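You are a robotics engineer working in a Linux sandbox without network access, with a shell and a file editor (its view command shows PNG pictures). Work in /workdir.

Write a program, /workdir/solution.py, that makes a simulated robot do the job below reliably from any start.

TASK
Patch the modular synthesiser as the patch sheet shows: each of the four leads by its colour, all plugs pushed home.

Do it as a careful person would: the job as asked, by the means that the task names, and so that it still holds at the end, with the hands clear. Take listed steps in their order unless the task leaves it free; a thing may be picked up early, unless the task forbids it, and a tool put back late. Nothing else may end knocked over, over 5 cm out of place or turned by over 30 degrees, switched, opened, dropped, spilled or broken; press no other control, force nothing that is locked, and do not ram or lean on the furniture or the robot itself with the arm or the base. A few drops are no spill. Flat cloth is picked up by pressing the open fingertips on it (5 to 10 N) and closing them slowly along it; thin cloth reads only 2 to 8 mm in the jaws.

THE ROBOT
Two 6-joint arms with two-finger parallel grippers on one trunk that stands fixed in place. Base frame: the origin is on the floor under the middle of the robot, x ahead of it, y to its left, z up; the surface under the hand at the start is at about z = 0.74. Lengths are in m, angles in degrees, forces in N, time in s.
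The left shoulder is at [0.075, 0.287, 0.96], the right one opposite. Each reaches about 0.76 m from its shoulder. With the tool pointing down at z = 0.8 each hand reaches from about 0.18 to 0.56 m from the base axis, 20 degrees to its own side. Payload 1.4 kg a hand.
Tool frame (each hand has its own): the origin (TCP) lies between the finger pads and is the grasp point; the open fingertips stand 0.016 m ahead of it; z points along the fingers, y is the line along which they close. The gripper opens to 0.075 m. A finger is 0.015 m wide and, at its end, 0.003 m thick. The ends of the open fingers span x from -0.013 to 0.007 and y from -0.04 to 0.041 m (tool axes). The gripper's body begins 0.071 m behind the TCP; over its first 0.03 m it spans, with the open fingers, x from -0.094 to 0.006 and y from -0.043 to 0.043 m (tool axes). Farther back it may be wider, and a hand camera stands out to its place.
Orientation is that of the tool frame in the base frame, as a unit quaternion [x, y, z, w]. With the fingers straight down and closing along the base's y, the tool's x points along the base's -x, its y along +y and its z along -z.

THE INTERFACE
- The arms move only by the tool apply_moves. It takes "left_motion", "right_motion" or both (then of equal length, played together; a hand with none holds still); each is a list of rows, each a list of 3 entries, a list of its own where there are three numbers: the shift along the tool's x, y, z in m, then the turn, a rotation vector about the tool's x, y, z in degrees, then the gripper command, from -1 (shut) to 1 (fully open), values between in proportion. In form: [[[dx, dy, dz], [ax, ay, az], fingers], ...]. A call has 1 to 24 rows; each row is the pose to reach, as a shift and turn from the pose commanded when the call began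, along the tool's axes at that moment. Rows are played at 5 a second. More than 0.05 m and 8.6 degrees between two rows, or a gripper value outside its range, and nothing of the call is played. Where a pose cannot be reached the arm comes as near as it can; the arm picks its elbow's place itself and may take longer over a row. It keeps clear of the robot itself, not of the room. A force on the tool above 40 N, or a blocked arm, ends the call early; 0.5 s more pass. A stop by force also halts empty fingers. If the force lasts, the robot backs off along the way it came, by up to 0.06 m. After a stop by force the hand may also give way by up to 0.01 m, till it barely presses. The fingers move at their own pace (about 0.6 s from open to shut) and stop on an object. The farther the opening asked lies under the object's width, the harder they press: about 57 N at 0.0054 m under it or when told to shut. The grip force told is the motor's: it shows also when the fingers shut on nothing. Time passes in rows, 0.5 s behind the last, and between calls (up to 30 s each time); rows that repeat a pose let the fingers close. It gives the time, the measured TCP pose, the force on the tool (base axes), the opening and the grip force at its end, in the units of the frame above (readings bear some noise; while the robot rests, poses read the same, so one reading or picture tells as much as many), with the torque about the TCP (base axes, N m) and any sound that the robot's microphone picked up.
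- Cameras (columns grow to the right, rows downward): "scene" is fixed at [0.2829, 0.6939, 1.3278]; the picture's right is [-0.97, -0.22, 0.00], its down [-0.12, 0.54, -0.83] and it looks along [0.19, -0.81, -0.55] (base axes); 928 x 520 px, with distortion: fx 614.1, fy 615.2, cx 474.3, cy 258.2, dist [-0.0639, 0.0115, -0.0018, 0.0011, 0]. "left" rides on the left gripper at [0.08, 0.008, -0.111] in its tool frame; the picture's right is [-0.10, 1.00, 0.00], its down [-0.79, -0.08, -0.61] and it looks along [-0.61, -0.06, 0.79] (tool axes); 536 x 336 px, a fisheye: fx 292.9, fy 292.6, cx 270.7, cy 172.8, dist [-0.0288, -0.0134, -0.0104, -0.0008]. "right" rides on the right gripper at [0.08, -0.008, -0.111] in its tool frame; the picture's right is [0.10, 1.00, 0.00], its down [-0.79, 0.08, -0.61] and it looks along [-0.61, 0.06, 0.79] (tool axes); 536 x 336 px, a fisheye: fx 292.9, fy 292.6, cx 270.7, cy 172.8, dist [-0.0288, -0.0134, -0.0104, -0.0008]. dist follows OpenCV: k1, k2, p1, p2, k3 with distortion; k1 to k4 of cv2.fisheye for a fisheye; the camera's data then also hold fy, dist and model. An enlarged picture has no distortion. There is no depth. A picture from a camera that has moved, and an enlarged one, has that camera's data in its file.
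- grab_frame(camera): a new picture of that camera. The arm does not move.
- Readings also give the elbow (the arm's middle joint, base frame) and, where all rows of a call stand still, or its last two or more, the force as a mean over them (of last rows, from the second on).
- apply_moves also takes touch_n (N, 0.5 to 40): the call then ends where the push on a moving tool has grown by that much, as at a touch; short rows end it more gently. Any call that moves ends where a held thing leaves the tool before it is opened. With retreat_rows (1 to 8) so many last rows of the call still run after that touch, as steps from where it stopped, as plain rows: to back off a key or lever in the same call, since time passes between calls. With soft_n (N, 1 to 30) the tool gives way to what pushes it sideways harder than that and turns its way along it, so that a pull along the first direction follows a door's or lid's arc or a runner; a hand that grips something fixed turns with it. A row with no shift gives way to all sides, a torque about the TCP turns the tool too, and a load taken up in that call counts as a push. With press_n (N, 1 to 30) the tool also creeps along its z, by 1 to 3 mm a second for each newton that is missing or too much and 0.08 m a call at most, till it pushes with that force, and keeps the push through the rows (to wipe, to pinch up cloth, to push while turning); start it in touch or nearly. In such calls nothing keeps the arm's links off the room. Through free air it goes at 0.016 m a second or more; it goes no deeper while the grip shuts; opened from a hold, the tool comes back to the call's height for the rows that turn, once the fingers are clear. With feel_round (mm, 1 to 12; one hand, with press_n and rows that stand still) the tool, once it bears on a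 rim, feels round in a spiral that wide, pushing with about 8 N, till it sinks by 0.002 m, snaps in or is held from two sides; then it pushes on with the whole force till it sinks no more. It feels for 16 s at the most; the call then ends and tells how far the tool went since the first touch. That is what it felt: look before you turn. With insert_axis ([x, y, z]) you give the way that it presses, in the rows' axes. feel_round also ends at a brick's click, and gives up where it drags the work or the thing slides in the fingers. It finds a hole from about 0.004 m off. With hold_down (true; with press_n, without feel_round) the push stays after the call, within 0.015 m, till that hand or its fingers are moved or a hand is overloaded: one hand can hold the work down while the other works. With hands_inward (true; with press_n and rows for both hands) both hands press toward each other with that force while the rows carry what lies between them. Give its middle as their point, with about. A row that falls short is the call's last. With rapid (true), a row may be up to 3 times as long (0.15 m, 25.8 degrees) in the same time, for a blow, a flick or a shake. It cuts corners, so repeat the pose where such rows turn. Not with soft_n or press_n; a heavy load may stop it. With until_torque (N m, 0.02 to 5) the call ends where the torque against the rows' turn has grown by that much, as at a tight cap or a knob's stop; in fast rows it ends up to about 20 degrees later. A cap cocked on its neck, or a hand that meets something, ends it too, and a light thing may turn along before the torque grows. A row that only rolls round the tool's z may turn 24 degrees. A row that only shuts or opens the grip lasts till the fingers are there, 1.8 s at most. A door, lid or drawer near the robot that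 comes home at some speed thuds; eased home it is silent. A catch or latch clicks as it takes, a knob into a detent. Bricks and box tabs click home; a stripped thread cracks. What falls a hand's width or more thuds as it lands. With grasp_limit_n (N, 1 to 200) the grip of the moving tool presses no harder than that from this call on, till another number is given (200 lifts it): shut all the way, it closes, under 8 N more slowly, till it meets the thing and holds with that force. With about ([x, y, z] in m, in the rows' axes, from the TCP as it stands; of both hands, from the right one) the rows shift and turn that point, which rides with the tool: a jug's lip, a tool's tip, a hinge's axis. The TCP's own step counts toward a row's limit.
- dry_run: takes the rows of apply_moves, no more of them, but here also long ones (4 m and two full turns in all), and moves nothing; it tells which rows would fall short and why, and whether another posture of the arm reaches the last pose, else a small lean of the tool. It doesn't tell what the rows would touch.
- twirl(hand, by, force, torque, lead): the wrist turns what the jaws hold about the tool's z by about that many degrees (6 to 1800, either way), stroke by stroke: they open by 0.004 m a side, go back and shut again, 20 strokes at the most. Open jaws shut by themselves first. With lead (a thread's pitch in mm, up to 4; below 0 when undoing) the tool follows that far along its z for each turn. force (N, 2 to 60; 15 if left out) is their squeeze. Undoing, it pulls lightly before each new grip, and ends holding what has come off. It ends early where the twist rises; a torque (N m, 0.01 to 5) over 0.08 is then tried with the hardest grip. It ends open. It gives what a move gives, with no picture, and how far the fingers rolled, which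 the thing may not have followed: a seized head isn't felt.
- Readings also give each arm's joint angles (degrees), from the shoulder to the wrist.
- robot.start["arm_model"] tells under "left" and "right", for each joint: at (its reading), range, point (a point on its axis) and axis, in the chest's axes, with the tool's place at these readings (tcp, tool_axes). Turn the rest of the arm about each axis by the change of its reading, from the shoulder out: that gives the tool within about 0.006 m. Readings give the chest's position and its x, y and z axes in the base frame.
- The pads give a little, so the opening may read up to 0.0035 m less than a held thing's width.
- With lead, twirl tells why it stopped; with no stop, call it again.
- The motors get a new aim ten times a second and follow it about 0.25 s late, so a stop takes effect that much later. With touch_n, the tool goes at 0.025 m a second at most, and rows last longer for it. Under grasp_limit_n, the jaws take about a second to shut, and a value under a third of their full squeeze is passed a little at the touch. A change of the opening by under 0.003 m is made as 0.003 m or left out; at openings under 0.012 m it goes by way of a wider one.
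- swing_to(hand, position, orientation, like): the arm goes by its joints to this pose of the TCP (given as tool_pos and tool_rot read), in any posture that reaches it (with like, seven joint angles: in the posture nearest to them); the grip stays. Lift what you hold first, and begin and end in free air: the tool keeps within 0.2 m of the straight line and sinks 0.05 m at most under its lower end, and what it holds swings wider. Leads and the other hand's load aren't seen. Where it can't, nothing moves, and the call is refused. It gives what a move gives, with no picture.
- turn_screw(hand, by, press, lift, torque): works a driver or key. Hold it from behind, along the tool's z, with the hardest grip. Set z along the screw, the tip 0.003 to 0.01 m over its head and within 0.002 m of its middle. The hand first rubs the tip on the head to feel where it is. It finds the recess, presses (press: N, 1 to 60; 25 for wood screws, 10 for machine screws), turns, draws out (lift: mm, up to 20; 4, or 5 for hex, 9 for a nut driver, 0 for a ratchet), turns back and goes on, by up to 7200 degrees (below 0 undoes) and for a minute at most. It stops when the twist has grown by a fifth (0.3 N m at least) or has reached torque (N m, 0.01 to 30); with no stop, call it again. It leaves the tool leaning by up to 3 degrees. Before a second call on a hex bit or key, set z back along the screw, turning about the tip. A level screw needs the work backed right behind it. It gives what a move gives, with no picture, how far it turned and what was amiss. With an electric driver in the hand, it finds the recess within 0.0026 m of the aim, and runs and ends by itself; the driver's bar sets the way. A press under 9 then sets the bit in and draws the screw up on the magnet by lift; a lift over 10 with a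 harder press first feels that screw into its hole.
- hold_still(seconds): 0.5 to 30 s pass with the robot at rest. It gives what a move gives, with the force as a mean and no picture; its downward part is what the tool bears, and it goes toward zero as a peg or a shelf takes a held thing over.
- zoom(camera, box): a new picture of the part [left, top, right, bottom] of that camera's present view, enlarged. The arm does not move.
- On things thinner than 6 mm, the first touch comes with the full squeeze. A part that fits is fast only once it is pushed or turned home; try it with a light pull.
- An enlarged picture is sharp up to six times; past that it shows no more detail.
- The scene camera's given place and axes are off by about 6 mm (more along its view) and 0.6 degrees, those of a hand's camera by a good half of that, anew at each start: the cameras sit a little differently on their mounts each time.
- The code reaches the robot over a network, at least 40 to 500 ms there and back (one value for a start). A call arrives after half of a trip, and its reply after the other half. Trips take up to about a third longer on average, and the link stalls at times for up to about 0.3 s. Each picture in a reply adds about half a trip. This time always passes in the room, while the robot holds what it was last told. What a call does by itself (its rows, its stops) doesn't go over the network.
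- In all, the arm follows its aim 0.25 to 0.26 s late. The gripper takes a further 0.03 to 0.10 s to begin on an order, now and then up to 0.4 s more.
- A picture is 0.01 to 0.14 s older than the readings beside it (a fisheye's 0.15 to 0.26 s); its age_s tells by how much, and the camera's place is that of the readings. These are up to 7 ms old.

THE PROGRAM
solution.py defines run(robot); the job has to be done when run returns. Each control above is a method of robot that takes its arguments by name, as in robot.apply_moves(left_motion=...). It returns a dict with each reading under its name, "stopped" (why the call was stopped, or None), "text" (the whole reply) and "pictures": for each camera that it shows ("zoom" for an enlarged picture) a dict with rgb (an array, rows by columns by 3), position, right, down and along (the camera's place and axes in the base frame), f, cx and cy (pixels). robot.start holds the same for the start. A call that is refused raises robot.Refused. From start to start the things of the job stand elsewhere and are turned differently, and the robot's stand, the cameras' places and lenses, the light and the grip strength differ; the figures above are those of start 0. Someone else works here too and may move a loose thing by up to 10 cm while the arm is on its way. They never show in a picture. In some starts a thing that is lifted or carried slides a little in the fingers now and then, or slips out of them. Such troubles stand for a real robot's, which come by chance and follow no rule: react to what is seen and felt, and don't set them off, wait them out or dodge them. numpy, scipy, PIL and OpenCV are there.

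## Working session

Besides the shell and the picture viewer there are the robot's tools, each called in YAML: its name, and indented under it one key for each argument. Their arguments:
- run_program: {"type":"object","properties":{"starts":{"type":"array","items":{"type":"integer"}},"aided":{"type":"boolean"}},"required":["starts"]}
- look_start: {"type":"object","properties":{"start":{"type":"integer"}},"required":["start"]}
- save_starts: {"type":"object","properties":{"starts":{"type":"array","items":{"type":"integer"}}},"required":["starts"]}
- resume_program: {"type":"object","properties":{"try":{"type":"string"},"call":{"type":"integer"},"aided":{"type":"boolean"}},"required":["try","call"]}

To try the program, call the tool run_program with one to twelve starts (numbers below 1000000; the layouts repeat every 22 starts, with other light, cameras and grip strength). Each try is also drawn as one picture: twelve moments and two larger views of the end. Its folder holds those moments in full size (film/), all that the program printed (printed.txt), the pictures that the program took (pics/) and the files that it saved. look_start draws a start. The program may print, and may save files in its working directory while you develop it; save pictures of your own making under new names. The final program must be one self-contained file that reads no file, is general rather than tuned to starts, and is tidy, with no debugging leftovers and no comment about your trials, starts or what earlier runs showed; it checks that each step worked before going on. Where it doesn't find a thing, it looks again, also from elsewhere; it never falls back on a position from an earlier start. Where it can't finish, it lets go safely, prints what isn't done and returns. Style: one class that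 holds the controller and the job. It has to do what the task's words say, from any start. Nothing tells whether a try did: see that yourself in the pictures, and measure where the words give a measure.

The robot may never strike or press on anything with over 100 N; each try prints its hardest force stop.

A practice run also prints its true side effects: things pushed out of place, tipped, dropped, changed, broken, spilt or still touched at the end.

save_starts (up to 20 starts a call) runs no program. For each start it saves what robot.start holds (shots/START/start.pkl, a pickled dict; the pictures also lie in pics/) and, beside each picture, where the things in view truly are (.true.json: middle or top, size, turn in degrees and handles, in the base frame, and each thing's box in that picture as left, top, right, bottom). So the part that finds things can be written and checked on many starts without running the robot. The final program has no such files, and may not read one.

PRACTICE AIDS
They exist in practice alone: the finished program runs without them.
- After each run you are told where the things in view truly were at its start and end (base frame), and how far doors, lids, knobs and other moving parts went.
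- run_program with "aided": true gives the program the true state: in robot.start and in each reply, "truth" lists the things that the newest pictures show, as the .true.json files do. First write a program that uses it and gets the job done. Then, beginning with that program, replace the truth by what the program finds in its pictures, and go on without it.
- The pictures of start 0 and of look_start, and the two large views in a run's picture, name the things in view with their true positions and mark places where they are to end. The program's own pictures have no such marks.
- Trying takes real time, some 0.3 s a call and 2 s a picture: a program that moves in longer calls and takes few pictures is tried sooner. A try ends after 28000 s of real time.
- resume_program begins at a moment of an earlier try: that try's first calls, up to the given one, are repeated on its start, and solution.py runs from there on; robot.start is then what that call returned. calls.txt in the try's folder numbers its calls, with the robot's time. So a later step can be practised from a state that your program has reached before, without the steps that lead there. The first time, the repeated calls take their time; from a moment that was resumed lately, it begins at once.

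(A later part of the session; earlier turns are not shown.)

View /workdir/view/scenes0.png

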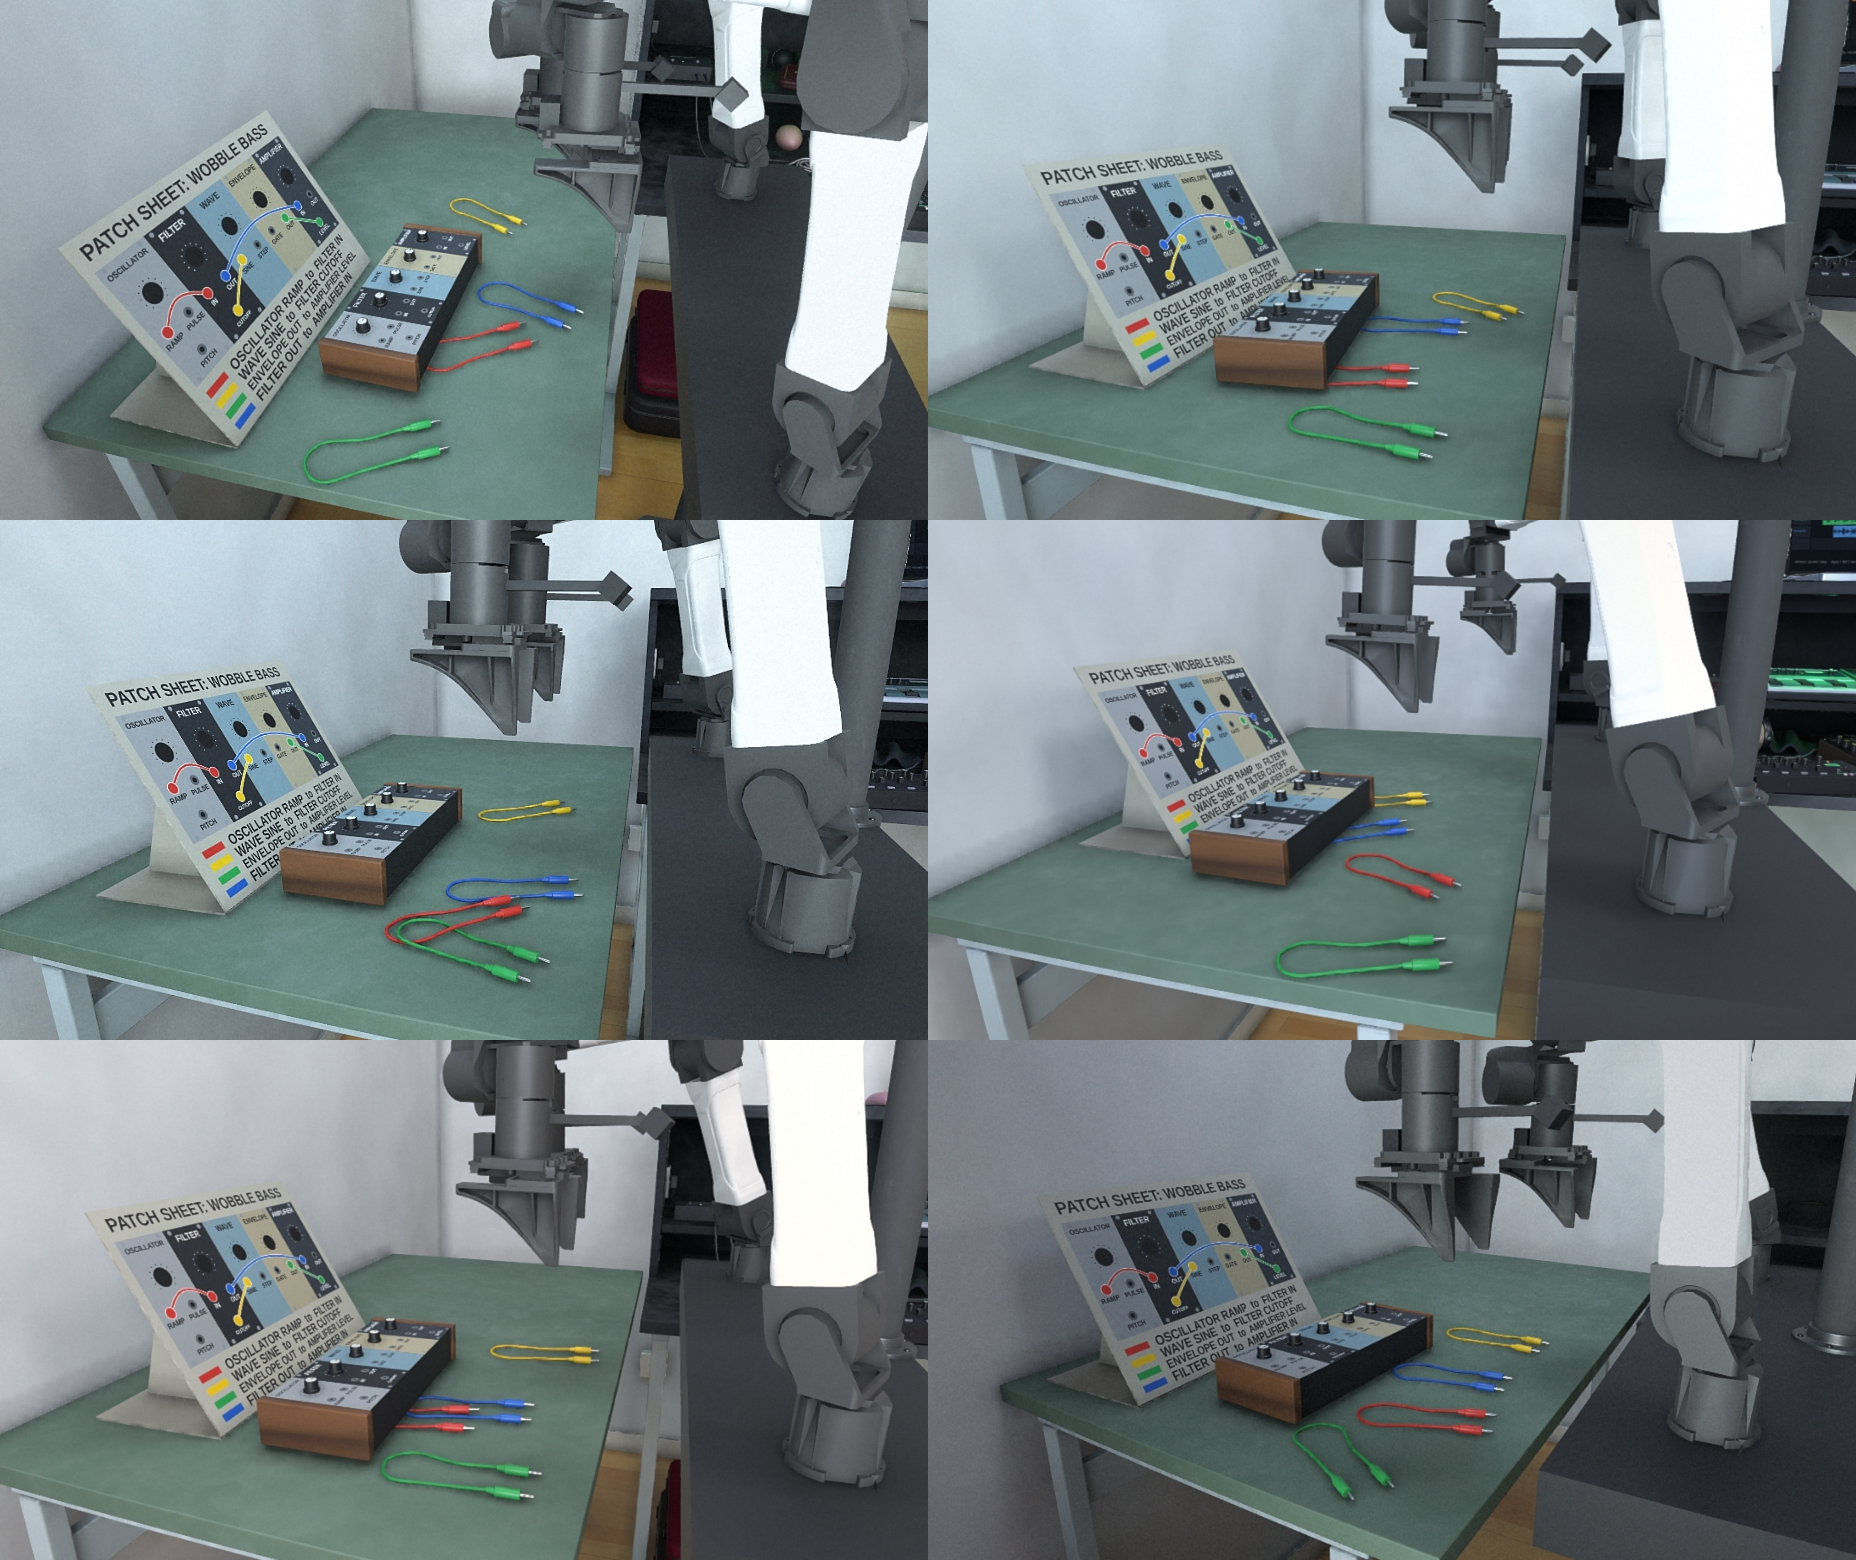

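View /workdir/view/scenes1.png

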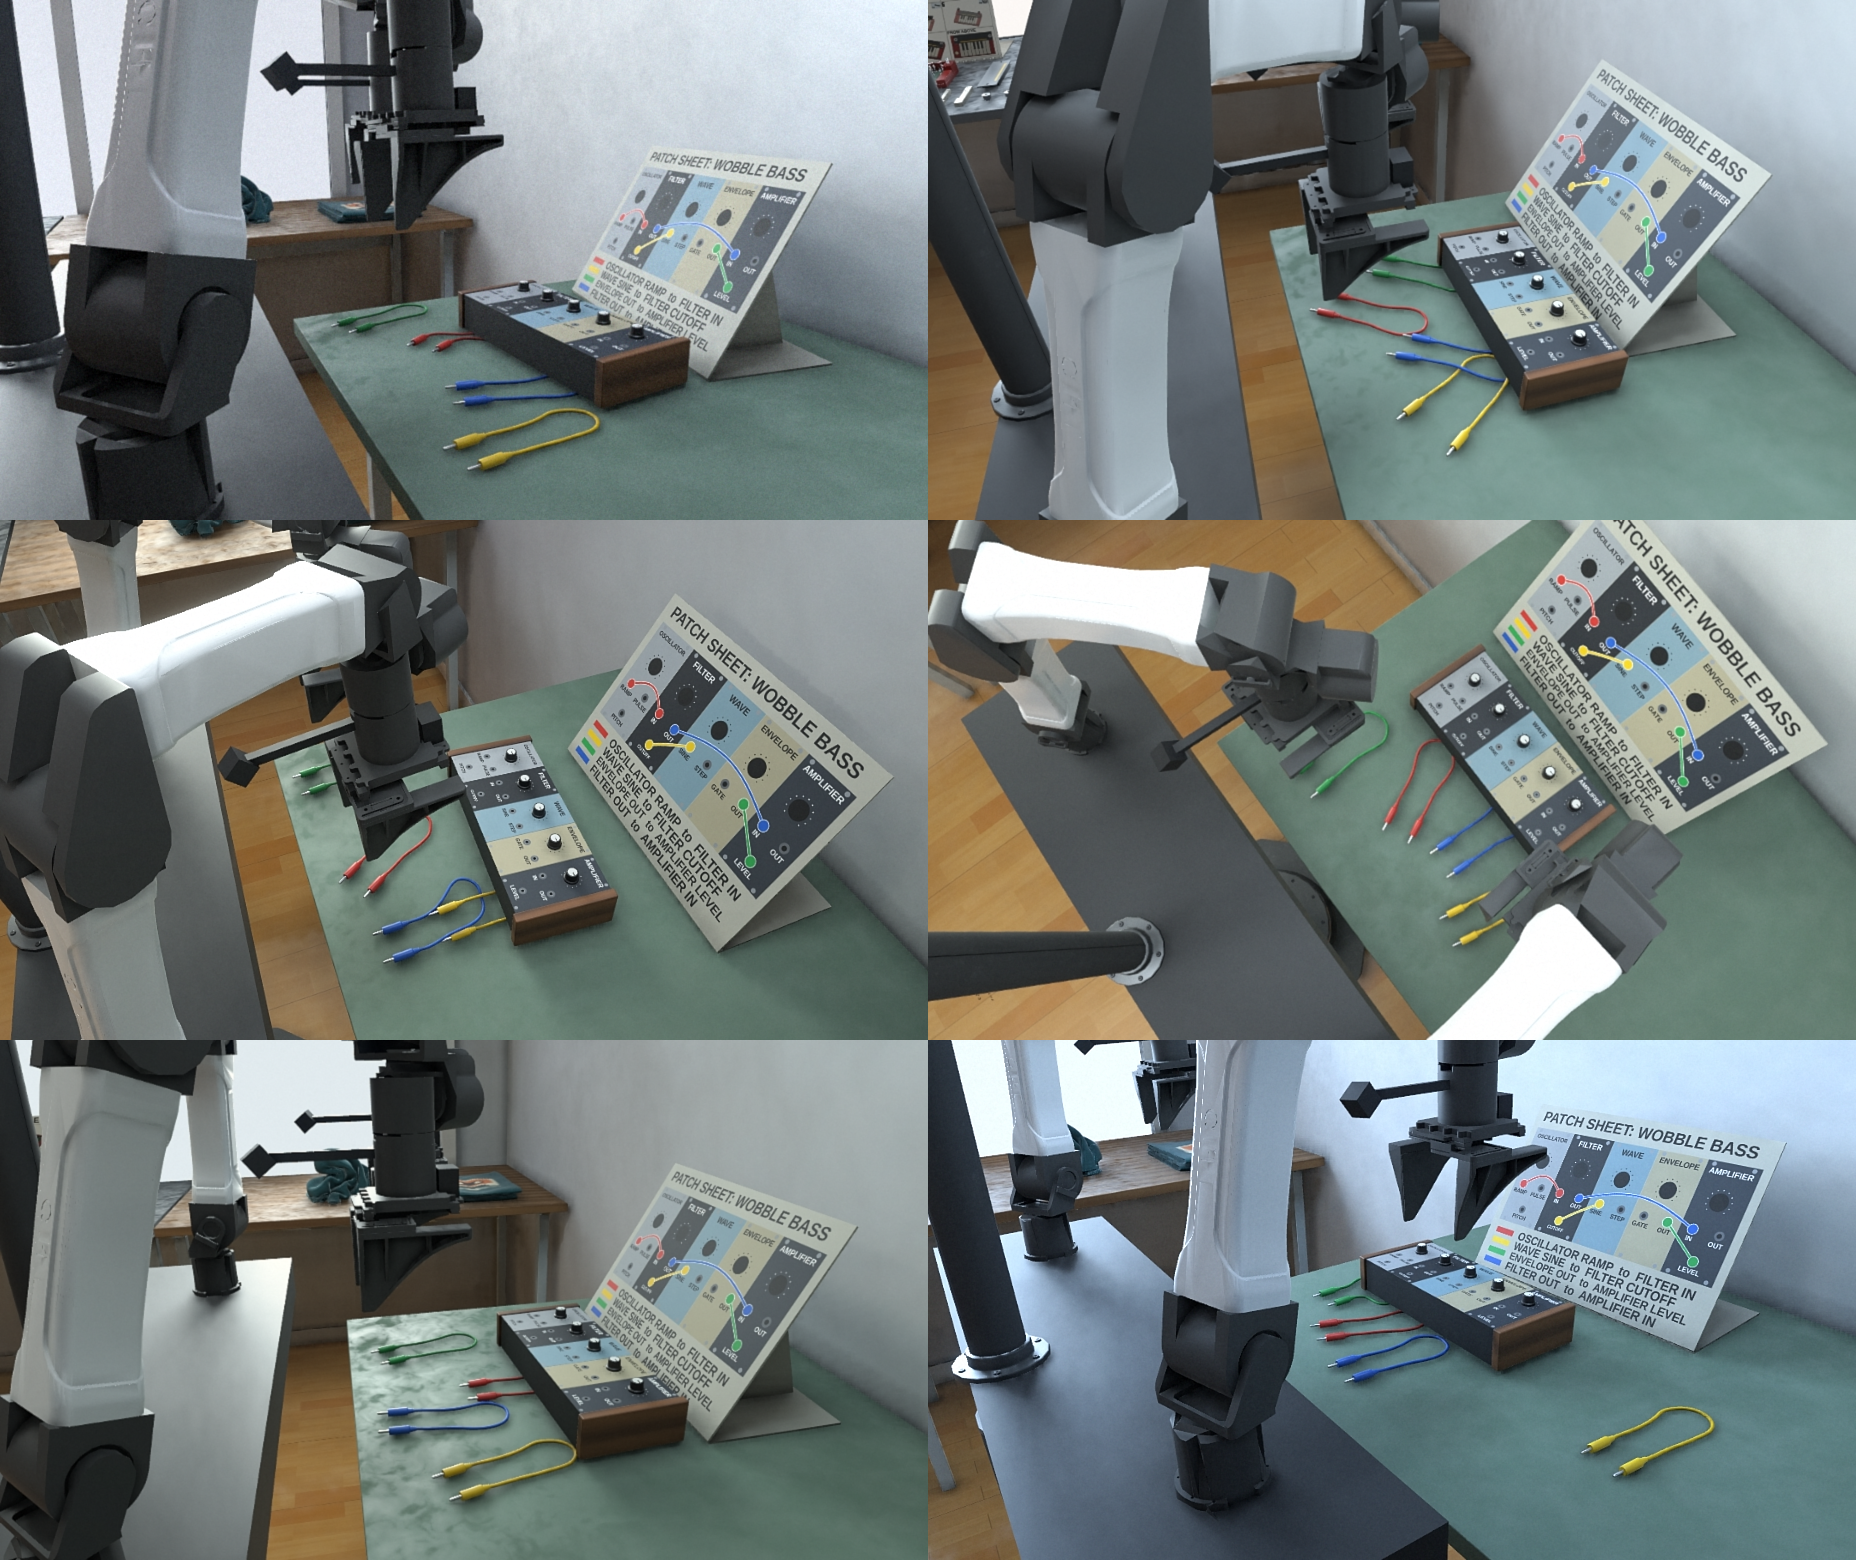

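View /workdir/view/scenes2.png

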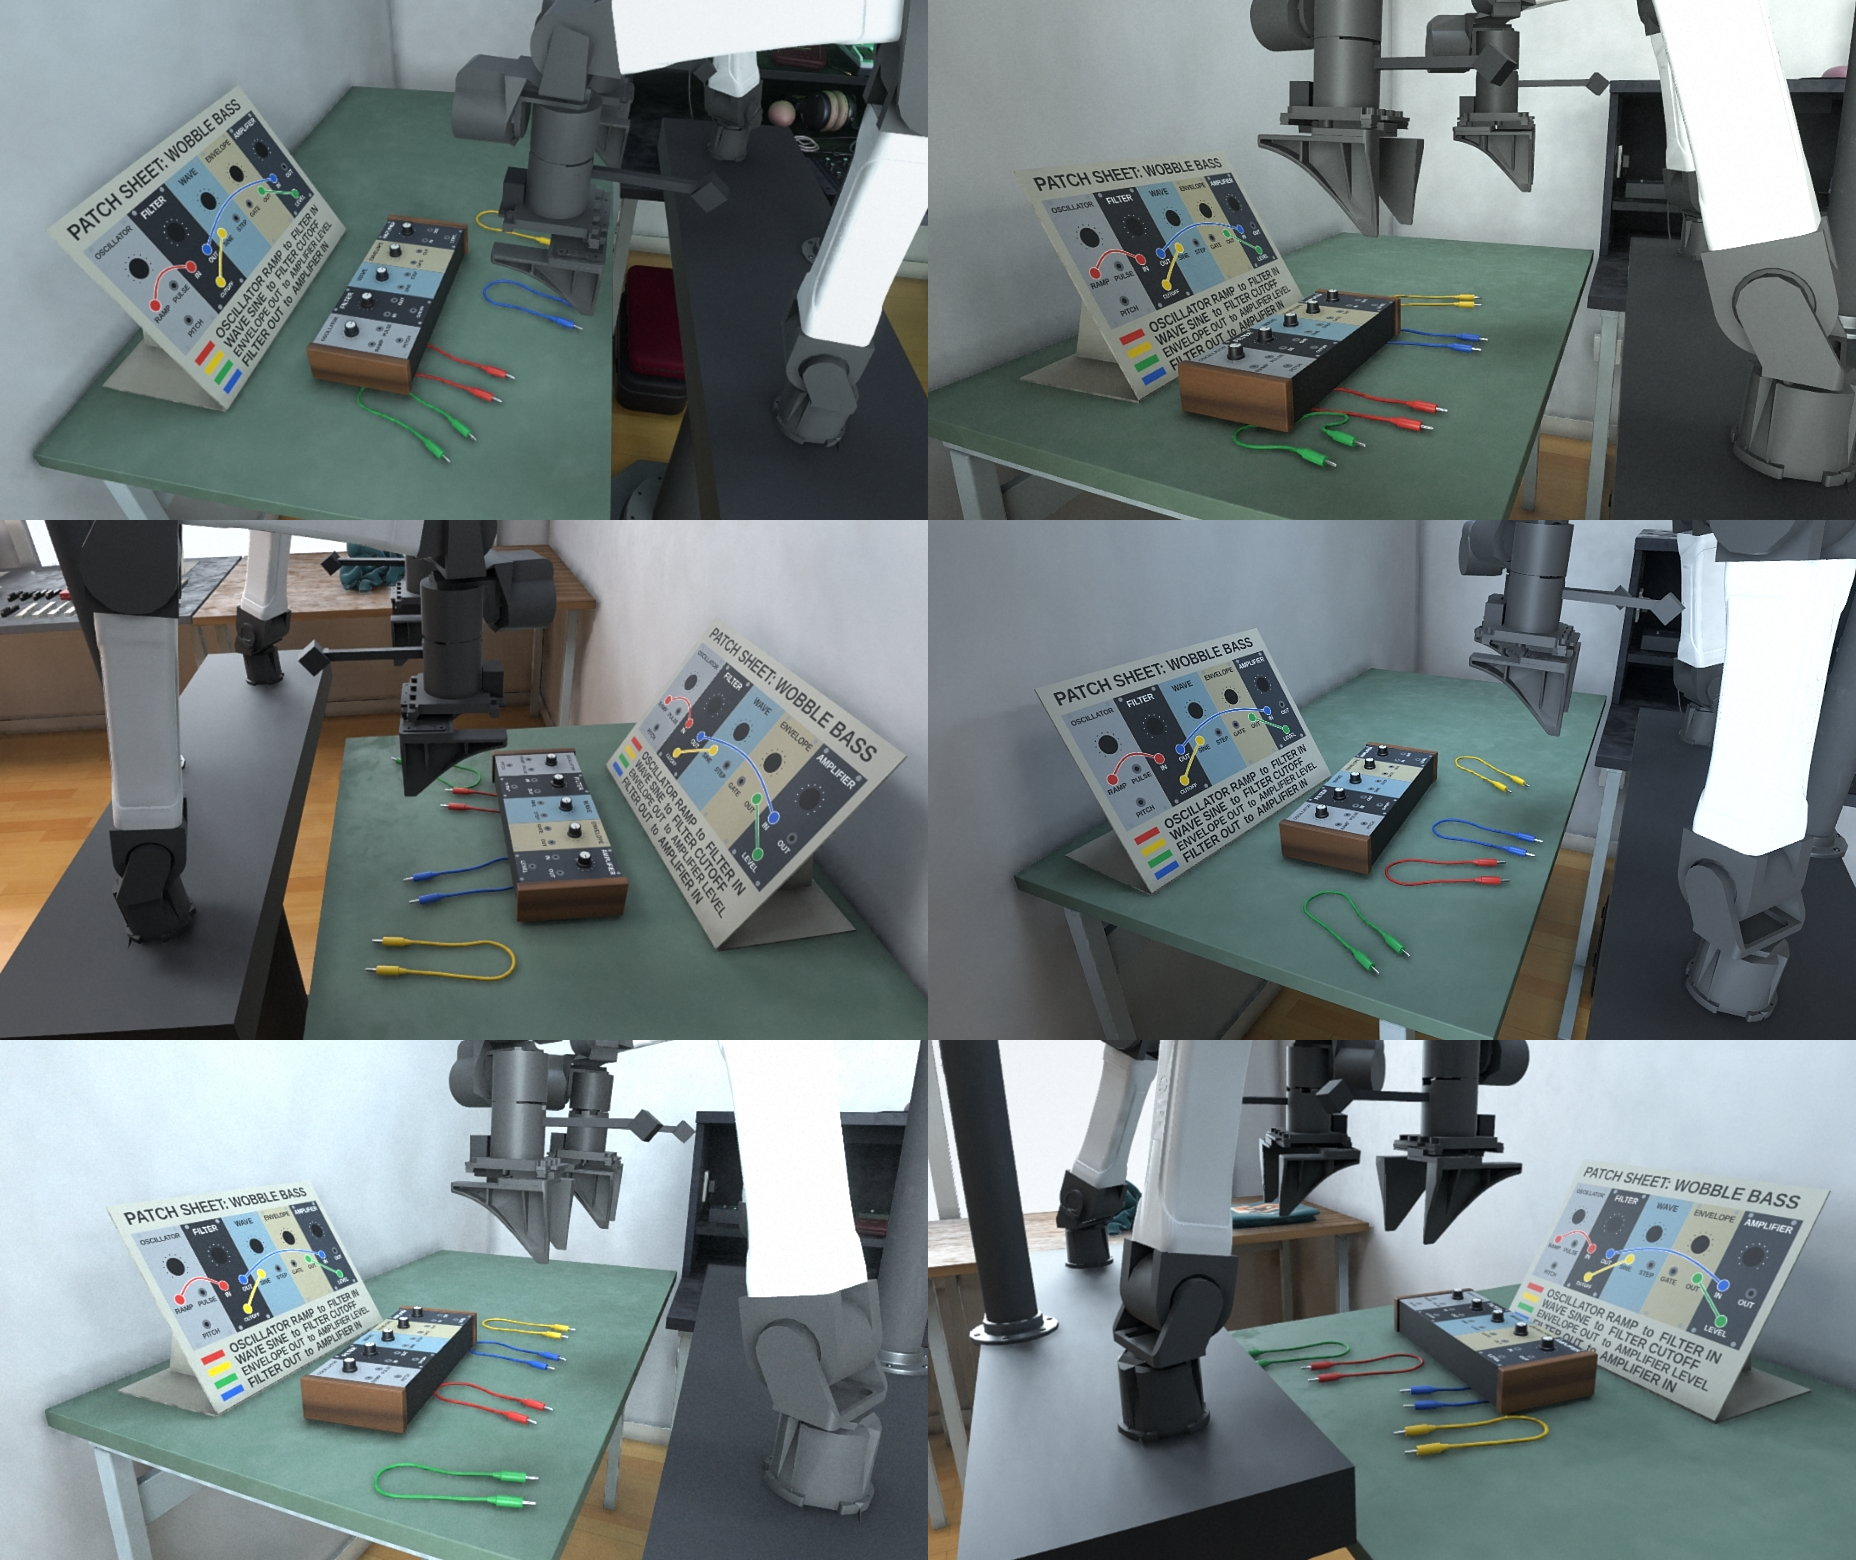

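View /workdir/view/scenes3.png

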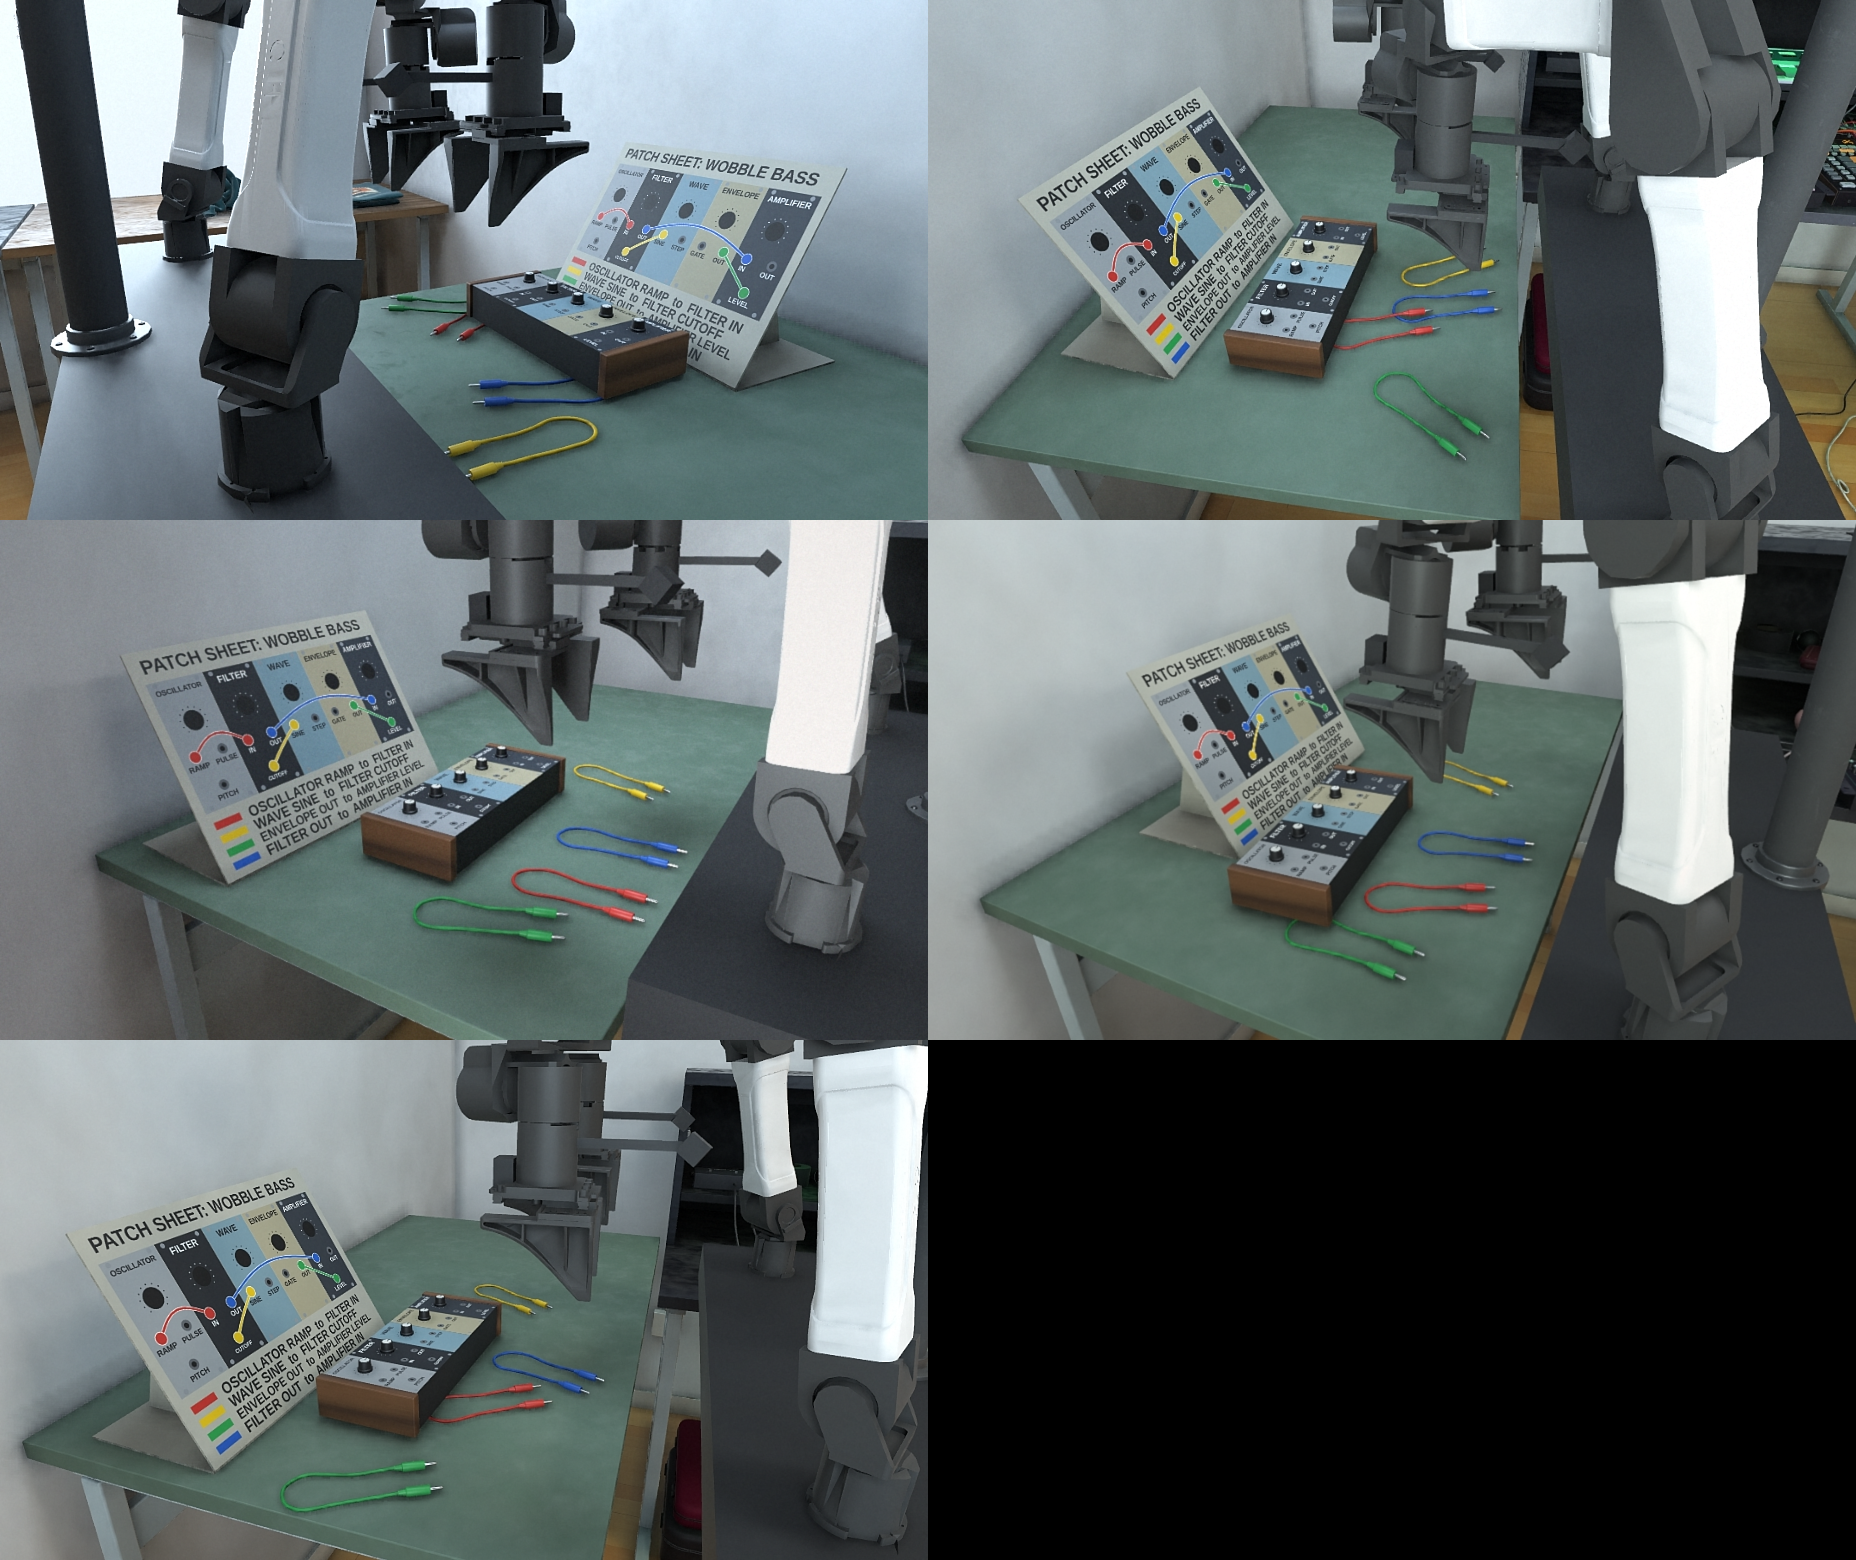

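```bash
cd /workdir; cat > lay.py <<'E'
import json,pickle,numpy as np
for s in range(23):
    th={}
    seen=set()
    for c in ['scene','left','right']:
        for t in json.load(open(f'shots/{s}/pics/000_{c}.true.json'))['things']:
            k=(t['name'],tuple(t['centre']))
            if k in seen: continue
            seen.add(k); th.setdefault(t['name'],[]).append(t)
    st=pickle.load(open(f'shots/{s}/start.pkl','rb'))
    m=th['modular synthesiser'][0]
    print(s,'synth',m['centre'],m['yaw'],'cam',st['scene']['position'].round(2), [k for k in th if 'plug' not in k and 'lead' not in k and 'knob' not in k and 'synth' not in k])
    print('    ',' | '.join(c[0]+' '+' '.join('(%.2f,%.2f,%.3f,%d)'%(*p['centre'],p['yaw']) for p in th.get(c+' patch plug',[])) for c in ['red','yellow','green','blue']))
E
python3 lay.py
```

```text
Traceback (most recent call last):
  File "/workdir/lay.py", line 12, in <module>
    print(s,'synth',m['centre'],m['yaw'],'cam',st['scene']['position'].round(2), [k for k in th if 'plug' not in k and 'lead' not in k and 'knob' not in k and 'synth' not in k])
                                               ~~^^^^^^^^^
KeyError: 'scene'
```

```bash
cd /workdir; sed -i "s/st\['scene'\]/st['pictures']['scene']/" lay.py; python3 lay.py; python3 - <<'E'
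import pickle
for s in range(0,23,2):
    st=pickle.load(open(f'/workdir/shots/{s}/start.pkl','rb'))
    p=st['pictures']
    print(s,st['left_tool_pos'],st['right_tool_pos'],st['chest position'],st['chest axes'][0],p['scene']['rgb'].shape,p['scene']['f'],p['left']['rgb'].shape,p['left']['f'],p['right']['f'],p['left']['dist'], st['arm_model']['left']['point'][0])
E
```

```text
0 synth [0.548, -0.012, 0.77] -93.0 cam [0.28 0.69 1.33] []
     r (0.37,0.03,0.745,-57) (0.39,-0.01,0.745,-58) | y (0.46,-0.28,0.745,-121) (0.43,-0.32,0.745,-121) | g (0.44,0.24,0.745,-60) (0.47,0.21,0.745,-60) | b (0.32,-0.03,0.745,-110) (0.31,-0.07,0.745,-110)
0 [0.2555, 0.0963, 1.0265] [0.3087, -0.1283, 0.9809] [0.0, 0.0, 0.96] [1.0, -0.0004, 0.0] (520, 928, 3) 614.1 (336, 536, 3) 292.9 292.9 [-0.0288 -0.0134 -0.0104 -0.0008] [0.06, 0.3, -0.0409]
2 [0.3031, 0.1408, 0.9809] [0.3081, -0.127, 0.9805] [0.0001, -0.0001, 0.9598] [1.0, -0.0004, 0.0] (520, 928, 3) 589.4 (336, 536, 3) 292.9 292.9 [-0.0288 -0.0134 -0.0104 -0.0008] [0.06, 0.3, -0.0409]
4 [0.3015, 0.1418, 0.9809] [0.3183, -0.1003, 0.981] [-0.0001, 0.0, 0.9601] [1.0, -0.0004, 0.0] (520, 928, 3) 619.1 (336, 536, 3) 292.9 292.9 [-0.0288 -0.0134 -0.0104 -0.0008] [0.06, 0.3, -0.0409]
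6 [0.3298, 0.2159, 0.9808] [0.2629, -0.0739, 0.9809] [-0.0001, 0.0001, 0.9601] [1.0, 0.0, 0.0] (520, 928, 3) 630.1 (336, 536, 3) 292.9 292.9 [-0.0288 -0.0134 -0.0104 -0.0008] [0.06, 0.3, -0.0409]
8 [0.3064, 0.1321, 0.9809] [0.3066, -0.1275, 1.0031] [-0.0001, -0.0002, 0.96] [1.0, -0.0004, 0.0] (520, 928, 3) 670.8 (336, 536, 3) 292.9 292.9 [-0.0288 -0.0134 -0.0104 -0.0008] [0.06, 0.3, -0.0409]
10 [0.3035, 0.2517, 0.9806] [0.2674, -0.0538, 0.981] [0.0001, -0.0001, 0.9601] [1.0, -0.0004, 0.0] (520, 928, 3) 640.7 (336, 536, 3) 292.9 292.9 [-0.0288 -0.0134 -0.0104 -0.0008] [0.06, 0.3, -0.0409]
12 [0.2979, 0.2574, 0.9807] [0.2689, -0.0474, 0.9803] [-0.0001, -0.0, 0.96] [1.0, -0.0004, 0.0] (520, 928, 3) 618.4 (336, 536, 3) 292.9 292.9 [-0.0288 -0.0134 -0.0104 -0.0008] [0.06, 0.3, -0.0409]
14 [0.3134, 0.1133, 0.9813] [0.3302, -0.2161, 0.981] [-0.0, -0.0, 0.9601] [1.0, -0.0004, 0.0] (520, 928, 3) 617.9 (336, 536, 3) 292.9 292.9 [-0.0288 -0.0134 -0.0104 -0.0008] [0.06, 0.3, -0.0409]
16 [0.3118, 0.1197, 0.9812] [0.3013, -0.1395, 0.9804] [0.0, -0.0, 0.96] [1.0, -0.0004, 0.0] (520, 928, 3) 583.2 (336, 536, 3) 292.9 292.9 [-0.0288 -0.0134 -0.0104 -0.0008] [0.06, 0.3, -0.0409]
18 [0.307, 0.1298, 0.981] [0.3082, -0.125, 0.9805] [0.0001, -0.0, 0.9601] [1.0, -0.0004, 0.0] (520, 928, 3) 612.7 (336, 536, 3) 292.9 292.9 [-0.0288 -0.0134 -0.0104 -0.0008] [0.06, 0.3, -0.0409]
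20 [0.2983, 0.2576, 0.9807] [0.269, -0.0419, 0.9809] [-0.0, -0.0, 0.9599] [1.0, -0.0004, 0.0] (520, 928, 3) 670.8 (336, 536, 3) 292.9 292.9 [-0.0288 -0.0134 -0.0104 -0.0008] [0.06, 0.3, -0.0409]
22 [0.2945, 0.1574, 0.9812] [0.3097, -0.1252, 0.981] [-0.0001, -0.0001, 0.9601] [1.0, -0.0004, 0.0] (520, 928, 3) 630.2 (336, 536, 3) 292.9 292.9 [-0.0288 -0.0134 -0.0104 -0.0008] [0.06, 0.3, -0.0409]Traceback (most recent call last):
  File "/workdir/lay.py", line 11, in <module>
    m=th['modular synthesiser'][0]
      ~~^^^^^^^^^^^^^^^^^^^^^^^
KeyError: 'modular synthesiser'
```

```bash
cd /workdir; sed -i "s/m=th\['modular synthesiser'\]\[0\]/m=th.get('modular synthesiser',[dict(centre=None,yaw=None)])[0]/" lay.py; python3 lay.py; cat shots/1/pics/000_scene.true.json
```

```text
0 synth [0.548, -0.012, 0.77] -93.0 cam [0.28 0.69 1.33] []
     r (0.37,0.03,0.745,-57) (0.39,-0.01,0.745,-58) | y (0.46,-0.28,0.745,-121) (0.43,-0.32,0.745,-121) | g (0.44,0.24,0.745,-60) (0.47,0.21,0.745,-60) | b (0.32,-0.03,0.745,-110) (0.31,-0.07,0.745,-110)
1 synth None None cam [0.17 0.71 1.07] []
     r (0.36,0.06,0.745,-78) (0.37,0.01,0.745,-78) | y (0.29,-0.22,0.745,-122) (0.26,-0.26,0.745,-122) | g (0.31,0.20,0.745,-97) (0.31,0.15,0.745,-97) | b (0.34,-0.13,0.745,-85) (0.34,-0.18,0.745,-85)
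2 synth None None cam [0.18 0.72 1.07] []
     r (0.31,0.11,0.746,-45) (0.33,0.09,0.745,-54) | y (0.30,-0.28,0.745,-56) (0.33,-0.31,0.745,-56) | g (0.29,0.24,0.745,-105) (0.27,0.20,0.745,-108) | b (0.26,0.06,0.745,-75) (0.27,0.01,0.745,-75)
3 synth [0.537, -0.022, 0.77] -93.0 cam [0.17 0.75 1.06] []
     r (0.30,0.12,0.745,-118) (0.28,0.08,0.745,-118) | y (0.39,-0.22,0.745,-69) (0.41,-0.26,0.745,-69) | g (0.27,0.27,0.745,-71) (0.28,0.23,0.745,-71) | b (0.39,-0.07,0.745,-60) (0.41,-0.11,0.745,-60)
4 synth None None cam [0.19 0.76 1.09] []
     r (0.42,0.13,0.745,-79) (0.43,0.08,0.746,-76) | y (0.30,-0.15,0.745,-84) (0.31,-0.19,0.745,-84) | g (0.32,0.24,0.745,-88) (0.32,0.20,0.745,-88) | b (0.36,0.08,0.745,-82) (0.36,0.04,0.745,-82)
5 synth [0.565, 0.13, 0.77] -93.0 cam [0.05 0.82 1.1 ] []
     r (0.31,0.20,0.745,-73) (0.33,0.16,0.745,-73) | y (0.35,-0.10,0.745,-91) (0.35,-0.14,0.745,-91) | g (0.37,0.38,0.745,-120) (0.35,0.34,0.745,-120) | b (0.35,0.08,0.745,-83) (0.35,0.03,0.745,-83)
6 synth [0.548, 0.047, 0.77] -86.0 cam [ 0.08 -0.64  1.06] []
     r (0.39,0.17,0.745,-58) (0.41,0.13,0.745,-58) | y (0.32,-0.12,0.745,-83) (0.33,-0.16,0.745,-83) | g (0.31,0.30,0.745,-67) (0.33,0.26,0.745,-67) | b (0.38,0.00,0.745,-102) (0.37,-0.04,0.745,-102)
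7 synth [0.559, 0.07, 0.771] -91.0 cam [ 0.19 -0.56  1.36] []
     r (0.32,0.20,0.745,-126) (0.29,0.17,0.745,-126) | y (0.36,-0.05,0.745,-62) (0.40,-0.11,0.745,-53) | g (0.42,0.27,0.745,-122) (0.40,0.23,0.745,-122) | b (0.41,0.07,0.745,-124) (0.38,0.04,0.746,-121)
8 synth None None cam [ 0.24 -0.57  1.48] []
     r (0.30,0.03,0.745,-55) (0.33,-0.01,0.745,-55) | y (0.41,-0.08,0.746,-88) (0.41,-0.12,0.745,-88) | g (0.29,0.25,0.745,-83) (0.30,0.21,0.745,-83) | b (0.33,-0.08,0.745,-89) (0.33,-0.13,0.745,-89)
9 synth [0.544, -0.087, 0.77] -92.0 cam [ 0.27 -0.2   1.71] []
     r (0.34,-0.05,0.745,-65) (0.36,-0.09,0.745,-65) | y (0.33,-0.22,0.745,-101) (0.32,-0.26,0.745,-101) | g (0.28,0.10,0.745,-84) (0.29,0.05,0.745,-84) | b (0.38,-0.13,0.745,-93) (0.38,-0.18,0.745,-93)
10 synth None None cam [ 0.24 -0.65  1.18] []
     r (0.42,0.13,0.745,-85) (0.42,0.09,0.745,-89) | y (0.35,-0.06,0.745,-74) (0.36,-0.10,0.745,-74) | g (0.30,0.27,0.745,-74) (0.31,0.23,0.745,-74) | b (0.30,0.08,0.745,-94) (0.30,0.04,0.745,-93)
11 synth [0.541, -0.018, 0.77] -92.0 cam [-0.06 -0.69  1.19] []
     r (0.36,0.07,0.745,-109) (0.35,0.03,0.745,-109) | y (0.44,-0.35,0.745,-95) (0.44,-0.40,0.745,-95) | g (0.42,0.17,0.745,-89) (0.42,0.12,0.745,-89) | b (0.33,-0.04,0.745,-94) (0.32,-0.08,0.745,-94)
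12 synth None None cam [0.32 0.75 1.37] []
     r (0.41,0.23,0.745,-107) (0.40,0.18,0.745,-105) | y (0.36,-0.13,0.745,-108) (0.34,-0.17,0.745,-108) | g (0.45,0.32,0.745,-125) (0.43,0.28,0.745,-125) | b (0.31,0.07,0.745,-110) (0.30,0.03,0.745,-110)
13 synth None None cam [0.17 0.7  1.06] []
     r (0.37,0.14,0.745,-94) (0.36,0.10,0.745,-94) | y (0.42,-0.30,0.745,-77) (0.43,-0.34,0.745,-77) | g (0.43,0.23,0.745,-104) (0.42,0.19,0.745,-104) | b (0.37,-0.10,0.745,-90) (0.37,-0.14,0.745,-90)
14 synth None None cam [ 0.34 -0.77  1.32] []
     r (0.40,0.06,0.745,-103) (0.39,0.02,0.745,-103) | y (0.29,-0.25,0.745,-98) (0.28,-0.29,0.745,-98) | g (0.33,0.20,0.745,-129) (0.30,0.16,0.745,-129) | b (0.33,-0.14,0.745,-80) (0.34,-0.18,0.745,-80)
15 synth [0.554, -0.041, 0.77] -88.0 cam [0.18 0.73 1.22] []
     r (0.31,0.07,0.745,-69) (0.33,0.03,0.745,-69) | y (0.37,-0.22,0.745,-125) (0.35,-0.25,0.745,-125) | g (0.41,0.28,0.745,-118) (0.39,0.24,0.745,-118) | b (0.30,-0.02,0.745,-95) (0.29,-0.06,0.745,-95)
16 synth [0.559, 0.022, 0.77] -82.0 cam [0.14 0.72 1.09] []
     r (0.35,0.08,0.745,-102) (0.34,0.04,0.745,-102) | y (0.40,-0.24,0.745,-92) (0.40,-0.28,0.745,-92) | g (0.30,0.25,0.745,-75) (0.31,0.21,0.745,-75) | b (0.38,-0.10,0.745,-103) (0.38,-0.14,0.745,-102)
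17 synth [0.532, -0.085, 0.77] -96.0 cam [-0.01 -0.8   1.1 ] []
     r (0.31,0.00,0.745,-99) (0.31,-0.04,0.745,-99) | y (0.33,-0.23,0.745,-104) (0.32,-0.27,0.745,-104) | g (0.24,0.09,0.745,-94) (0.24,0.05,0.745,-94) | b (0.40,-0.14,0.745,-114) (0.38,-0.17,0.745,-114)
18 synth None None cam [ 0.   -0.65  1.08] []
     r (0.38,0.12,0.745,-59) (0.40,0.08,0.746,-57) | y (0.26,-0.18,0.745,-90) (0.26,-0.22,0.745,-90) | g (0.39,0.28,0.745,-128) (0.36,0.24,0.745,-125) | b (0.35,-0.07,0.745,-113) (0.34,-0.11,0.745,-113)
19 synth [0.523, -0.122, 0.77] -93.0 cam [0.27 0.59 1.33] []
     r (0.34,-0.07,0.745,-69) (0.35,-0.12,0.746,-69) | y (0.25,-0.26,0.745,-56) (0.27,-0.30,0.745,-57) | g (0.28,0.14,0.745,-126) (0.25,0.10,0.745,-126) | b (0.24,-0.14,0.745,-75) (0.26,-0.18,0.745,-75)
20 synth None None cam [0.05 0.81 1.16] []
     r (0.24,0.19,0.745,-90) (0.24,0.15,0.745,-90) | y (0.34,-0.14,0.745,-109) (0.32,-0.18,0.745,-109) | g (0.30,0.27,0.745,-71) (0.32,0.23,0.745,-71) | b (0.25,0.06,0.745,-89) (0.25,0.01,0.745,-89)
21 synth [0.518, 0.016, 0.77] -85.0 cam [0.12 0.67 1.23] []
     r (0.28,0.06,0.745,-69) (0.29,0.02,0.745,-69) | y (0.37,-0.25,0.745,-110) (0.35,-0.29,0.745,-110) | g (0.34,0.21,0.745,-96) (0.33,0.17,0.745,-96) | b (0.27,-0.07,0.745,-80) (0.27,-0.11,0.745,-80)
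22 synth None None cam [0.22 0.74 1.18] []
     r (0.37,0.03,0.745,-57) (0.39,-0.01,0.745,-58) | y (0.46,-0.28,0.745,-121) (0.43,-0.32,0.745,-121) | g (0.44,0.24,0.745,-60) (0.47,0.21,0.745,-60) | b (0.32,-0.03,0.745,-110) (0.31,-0.07,0.745,-110)
{"time_s": 0.0, "things": [{"name": "red synthesiser lead", "centre": [0.458, 0.053, 0.743], "corners": [[0.397, 0.017, 0.745], [0.51, 0.049, 0.742], [0.502, 0.082, 0.742], [0.388, 0.06, 0.745]], "top_z": 0.745, "box": [398, 366, 454, 386]}, {"name": "red patch plug", "centre": [0.364, 0.055, 0.745], "size": [0.011, 0.011, 0.048], "yaw": -78.0, "tilt": 90, "foot_top_z": [0.74, 0.751], "box": [451, 379, 491, 388]}, {"name": "red patch plug", "centre": [0.374, 0.012, 0.745], "size": [0.011, 0.011, 0.048], "yaw": -78.0, "tilt": 90, "foot_top_z": [0.74, 0.751], "box": [454, 364, 492, 373]}, {"name": "yellow synthesiser lead", "centre": [0.352, -0.289, 0.743], "corners": [[0.388, -0.331, 0.742], [0.405, -0.302, 0.742], [0.306, -0.234, 0.745], [0.283, -0.271, 0.745]], "top_z": 0.745, "box": [505, 292, 572, 314]}, {"name": "yellow patch plug", "centre": [0.286, -0.221, 0.745], "size": [0.011, 0.011, 0.048], "yaw": -122.0, "tilt": 90, "foot_top_z": [0.74, 0.751], "box": [554, 310, 579, 321]}, {"name": "yellow patch plug", "centre": [0.263, -0.259, 0.745], "size": [0.011, 0.011, 0.048], "yaw": -122.0, "tilt": 90, "foot_top_z": [0.74, 0.751], "box": [571, 305, 596, 315]}, {"name": "green synthesiser lead", "centre": [0.399, 0.166, 0.743], "corners": [[0.446, 0.141, 0.742], [0.446, 0.183, 0.742], [0.335, 0.196, 0.745], [0.33, 0.153, 0.745]], "top_z": 0.745, "box": [360, 406, 475, 449]}, {"name": "green patch plug", "centre": [0.311, 0.199, 0.745], "size": [0.011, 0.011, 0.048], "yaw": -97.0, "tilt": 90, "foot_top_z": [0.74, 0.751], "box":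 [458, 444, 505, 459]}, {"name": "green patch plug", "centre": [0.306, 0.155, 0.745], "size": [0.011, 0.011, 0.048], "yaw": -97.0, "tilt": 90, "foot_top_z": [0.74, 0.751], "box": [475, 423, 520, 438]}, {"name": "blue synthesiser lead", "centre": [0.432, -0.147, 0.743], "corners": [[0.367, -0.175, 0.745], [0.48, -0.16, 0.742], [0.476, -0.119, 0.742], [0.363, -0.132, 0.745]], "top_z": 0.745, "box": [433, 316, 511, 332]}, {"name": "blue patch plug", "centre": [0.339, -0.134, 0.745], "size": [0.011, 0.011, 0.048], "yaw": -85.0, "tilt": 90, "foot_top_z": [0.74, 0.751], "box": [506, 328, 539, 335]}, {"name": "blue patch plug", "centre": [0.343, -0.178, 0.745], "size": [0.011, 0.011, 0.048], "yaw": -85.0, "tilt": 90, "foot_top_z": [0.74, 0.751], "box": [511, 318, 542, 326]}, {"name": "oscillator knob", "centre": [0.54, 0.062, 0.805], "handles": [[0.54, 0.062, 0.808]], "moves": "turns", "axis": [0.0, 0.0, -1.0], "pivot": [0.54, 0.062, 0.798], "now": 0.0, "shut_open": [-135.0, 135.0], "box": [327, 317, 343, 333]}, {"name": "amplifier knob", "centre": [0.567, -0.176, 0.805], "handles": [[0.567, -0.176, 0.808]], "moves": "turns", "axis": [0.0, 0.0, -1.0], "pivot": [0.567, -0.176, 0.798], "now": 0.0, "shut_open": [-135.0, 135.0], "box": [385, 269, 397, 280]}, {"name": "envelope knob", "centre": [0.56, -0.117, 0.805], "handles": [[0.56, -0.117, 0.808]], "moves": "turns", "axis": [0.0, 0.0, -1.0], "pivot": [0.56, -0.117, 0.798], "now": 0.0, "shut_open": [-135.0, 135.0], "box": [373, 278, 386, 290]}, {"name": "wave knob", "centre": [0.553, -0.057, 0.805], "handles": [[0.553, -0.057, 0.808]], "moves": "turns", "axis": [0.0, 0.0, -1.0], "pivot": [0.553, -0.057, 0.798], "now": 0.0, "shut_open": [-135.0, 135.0], "box": [359, 289, 373, 302]}]}
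```

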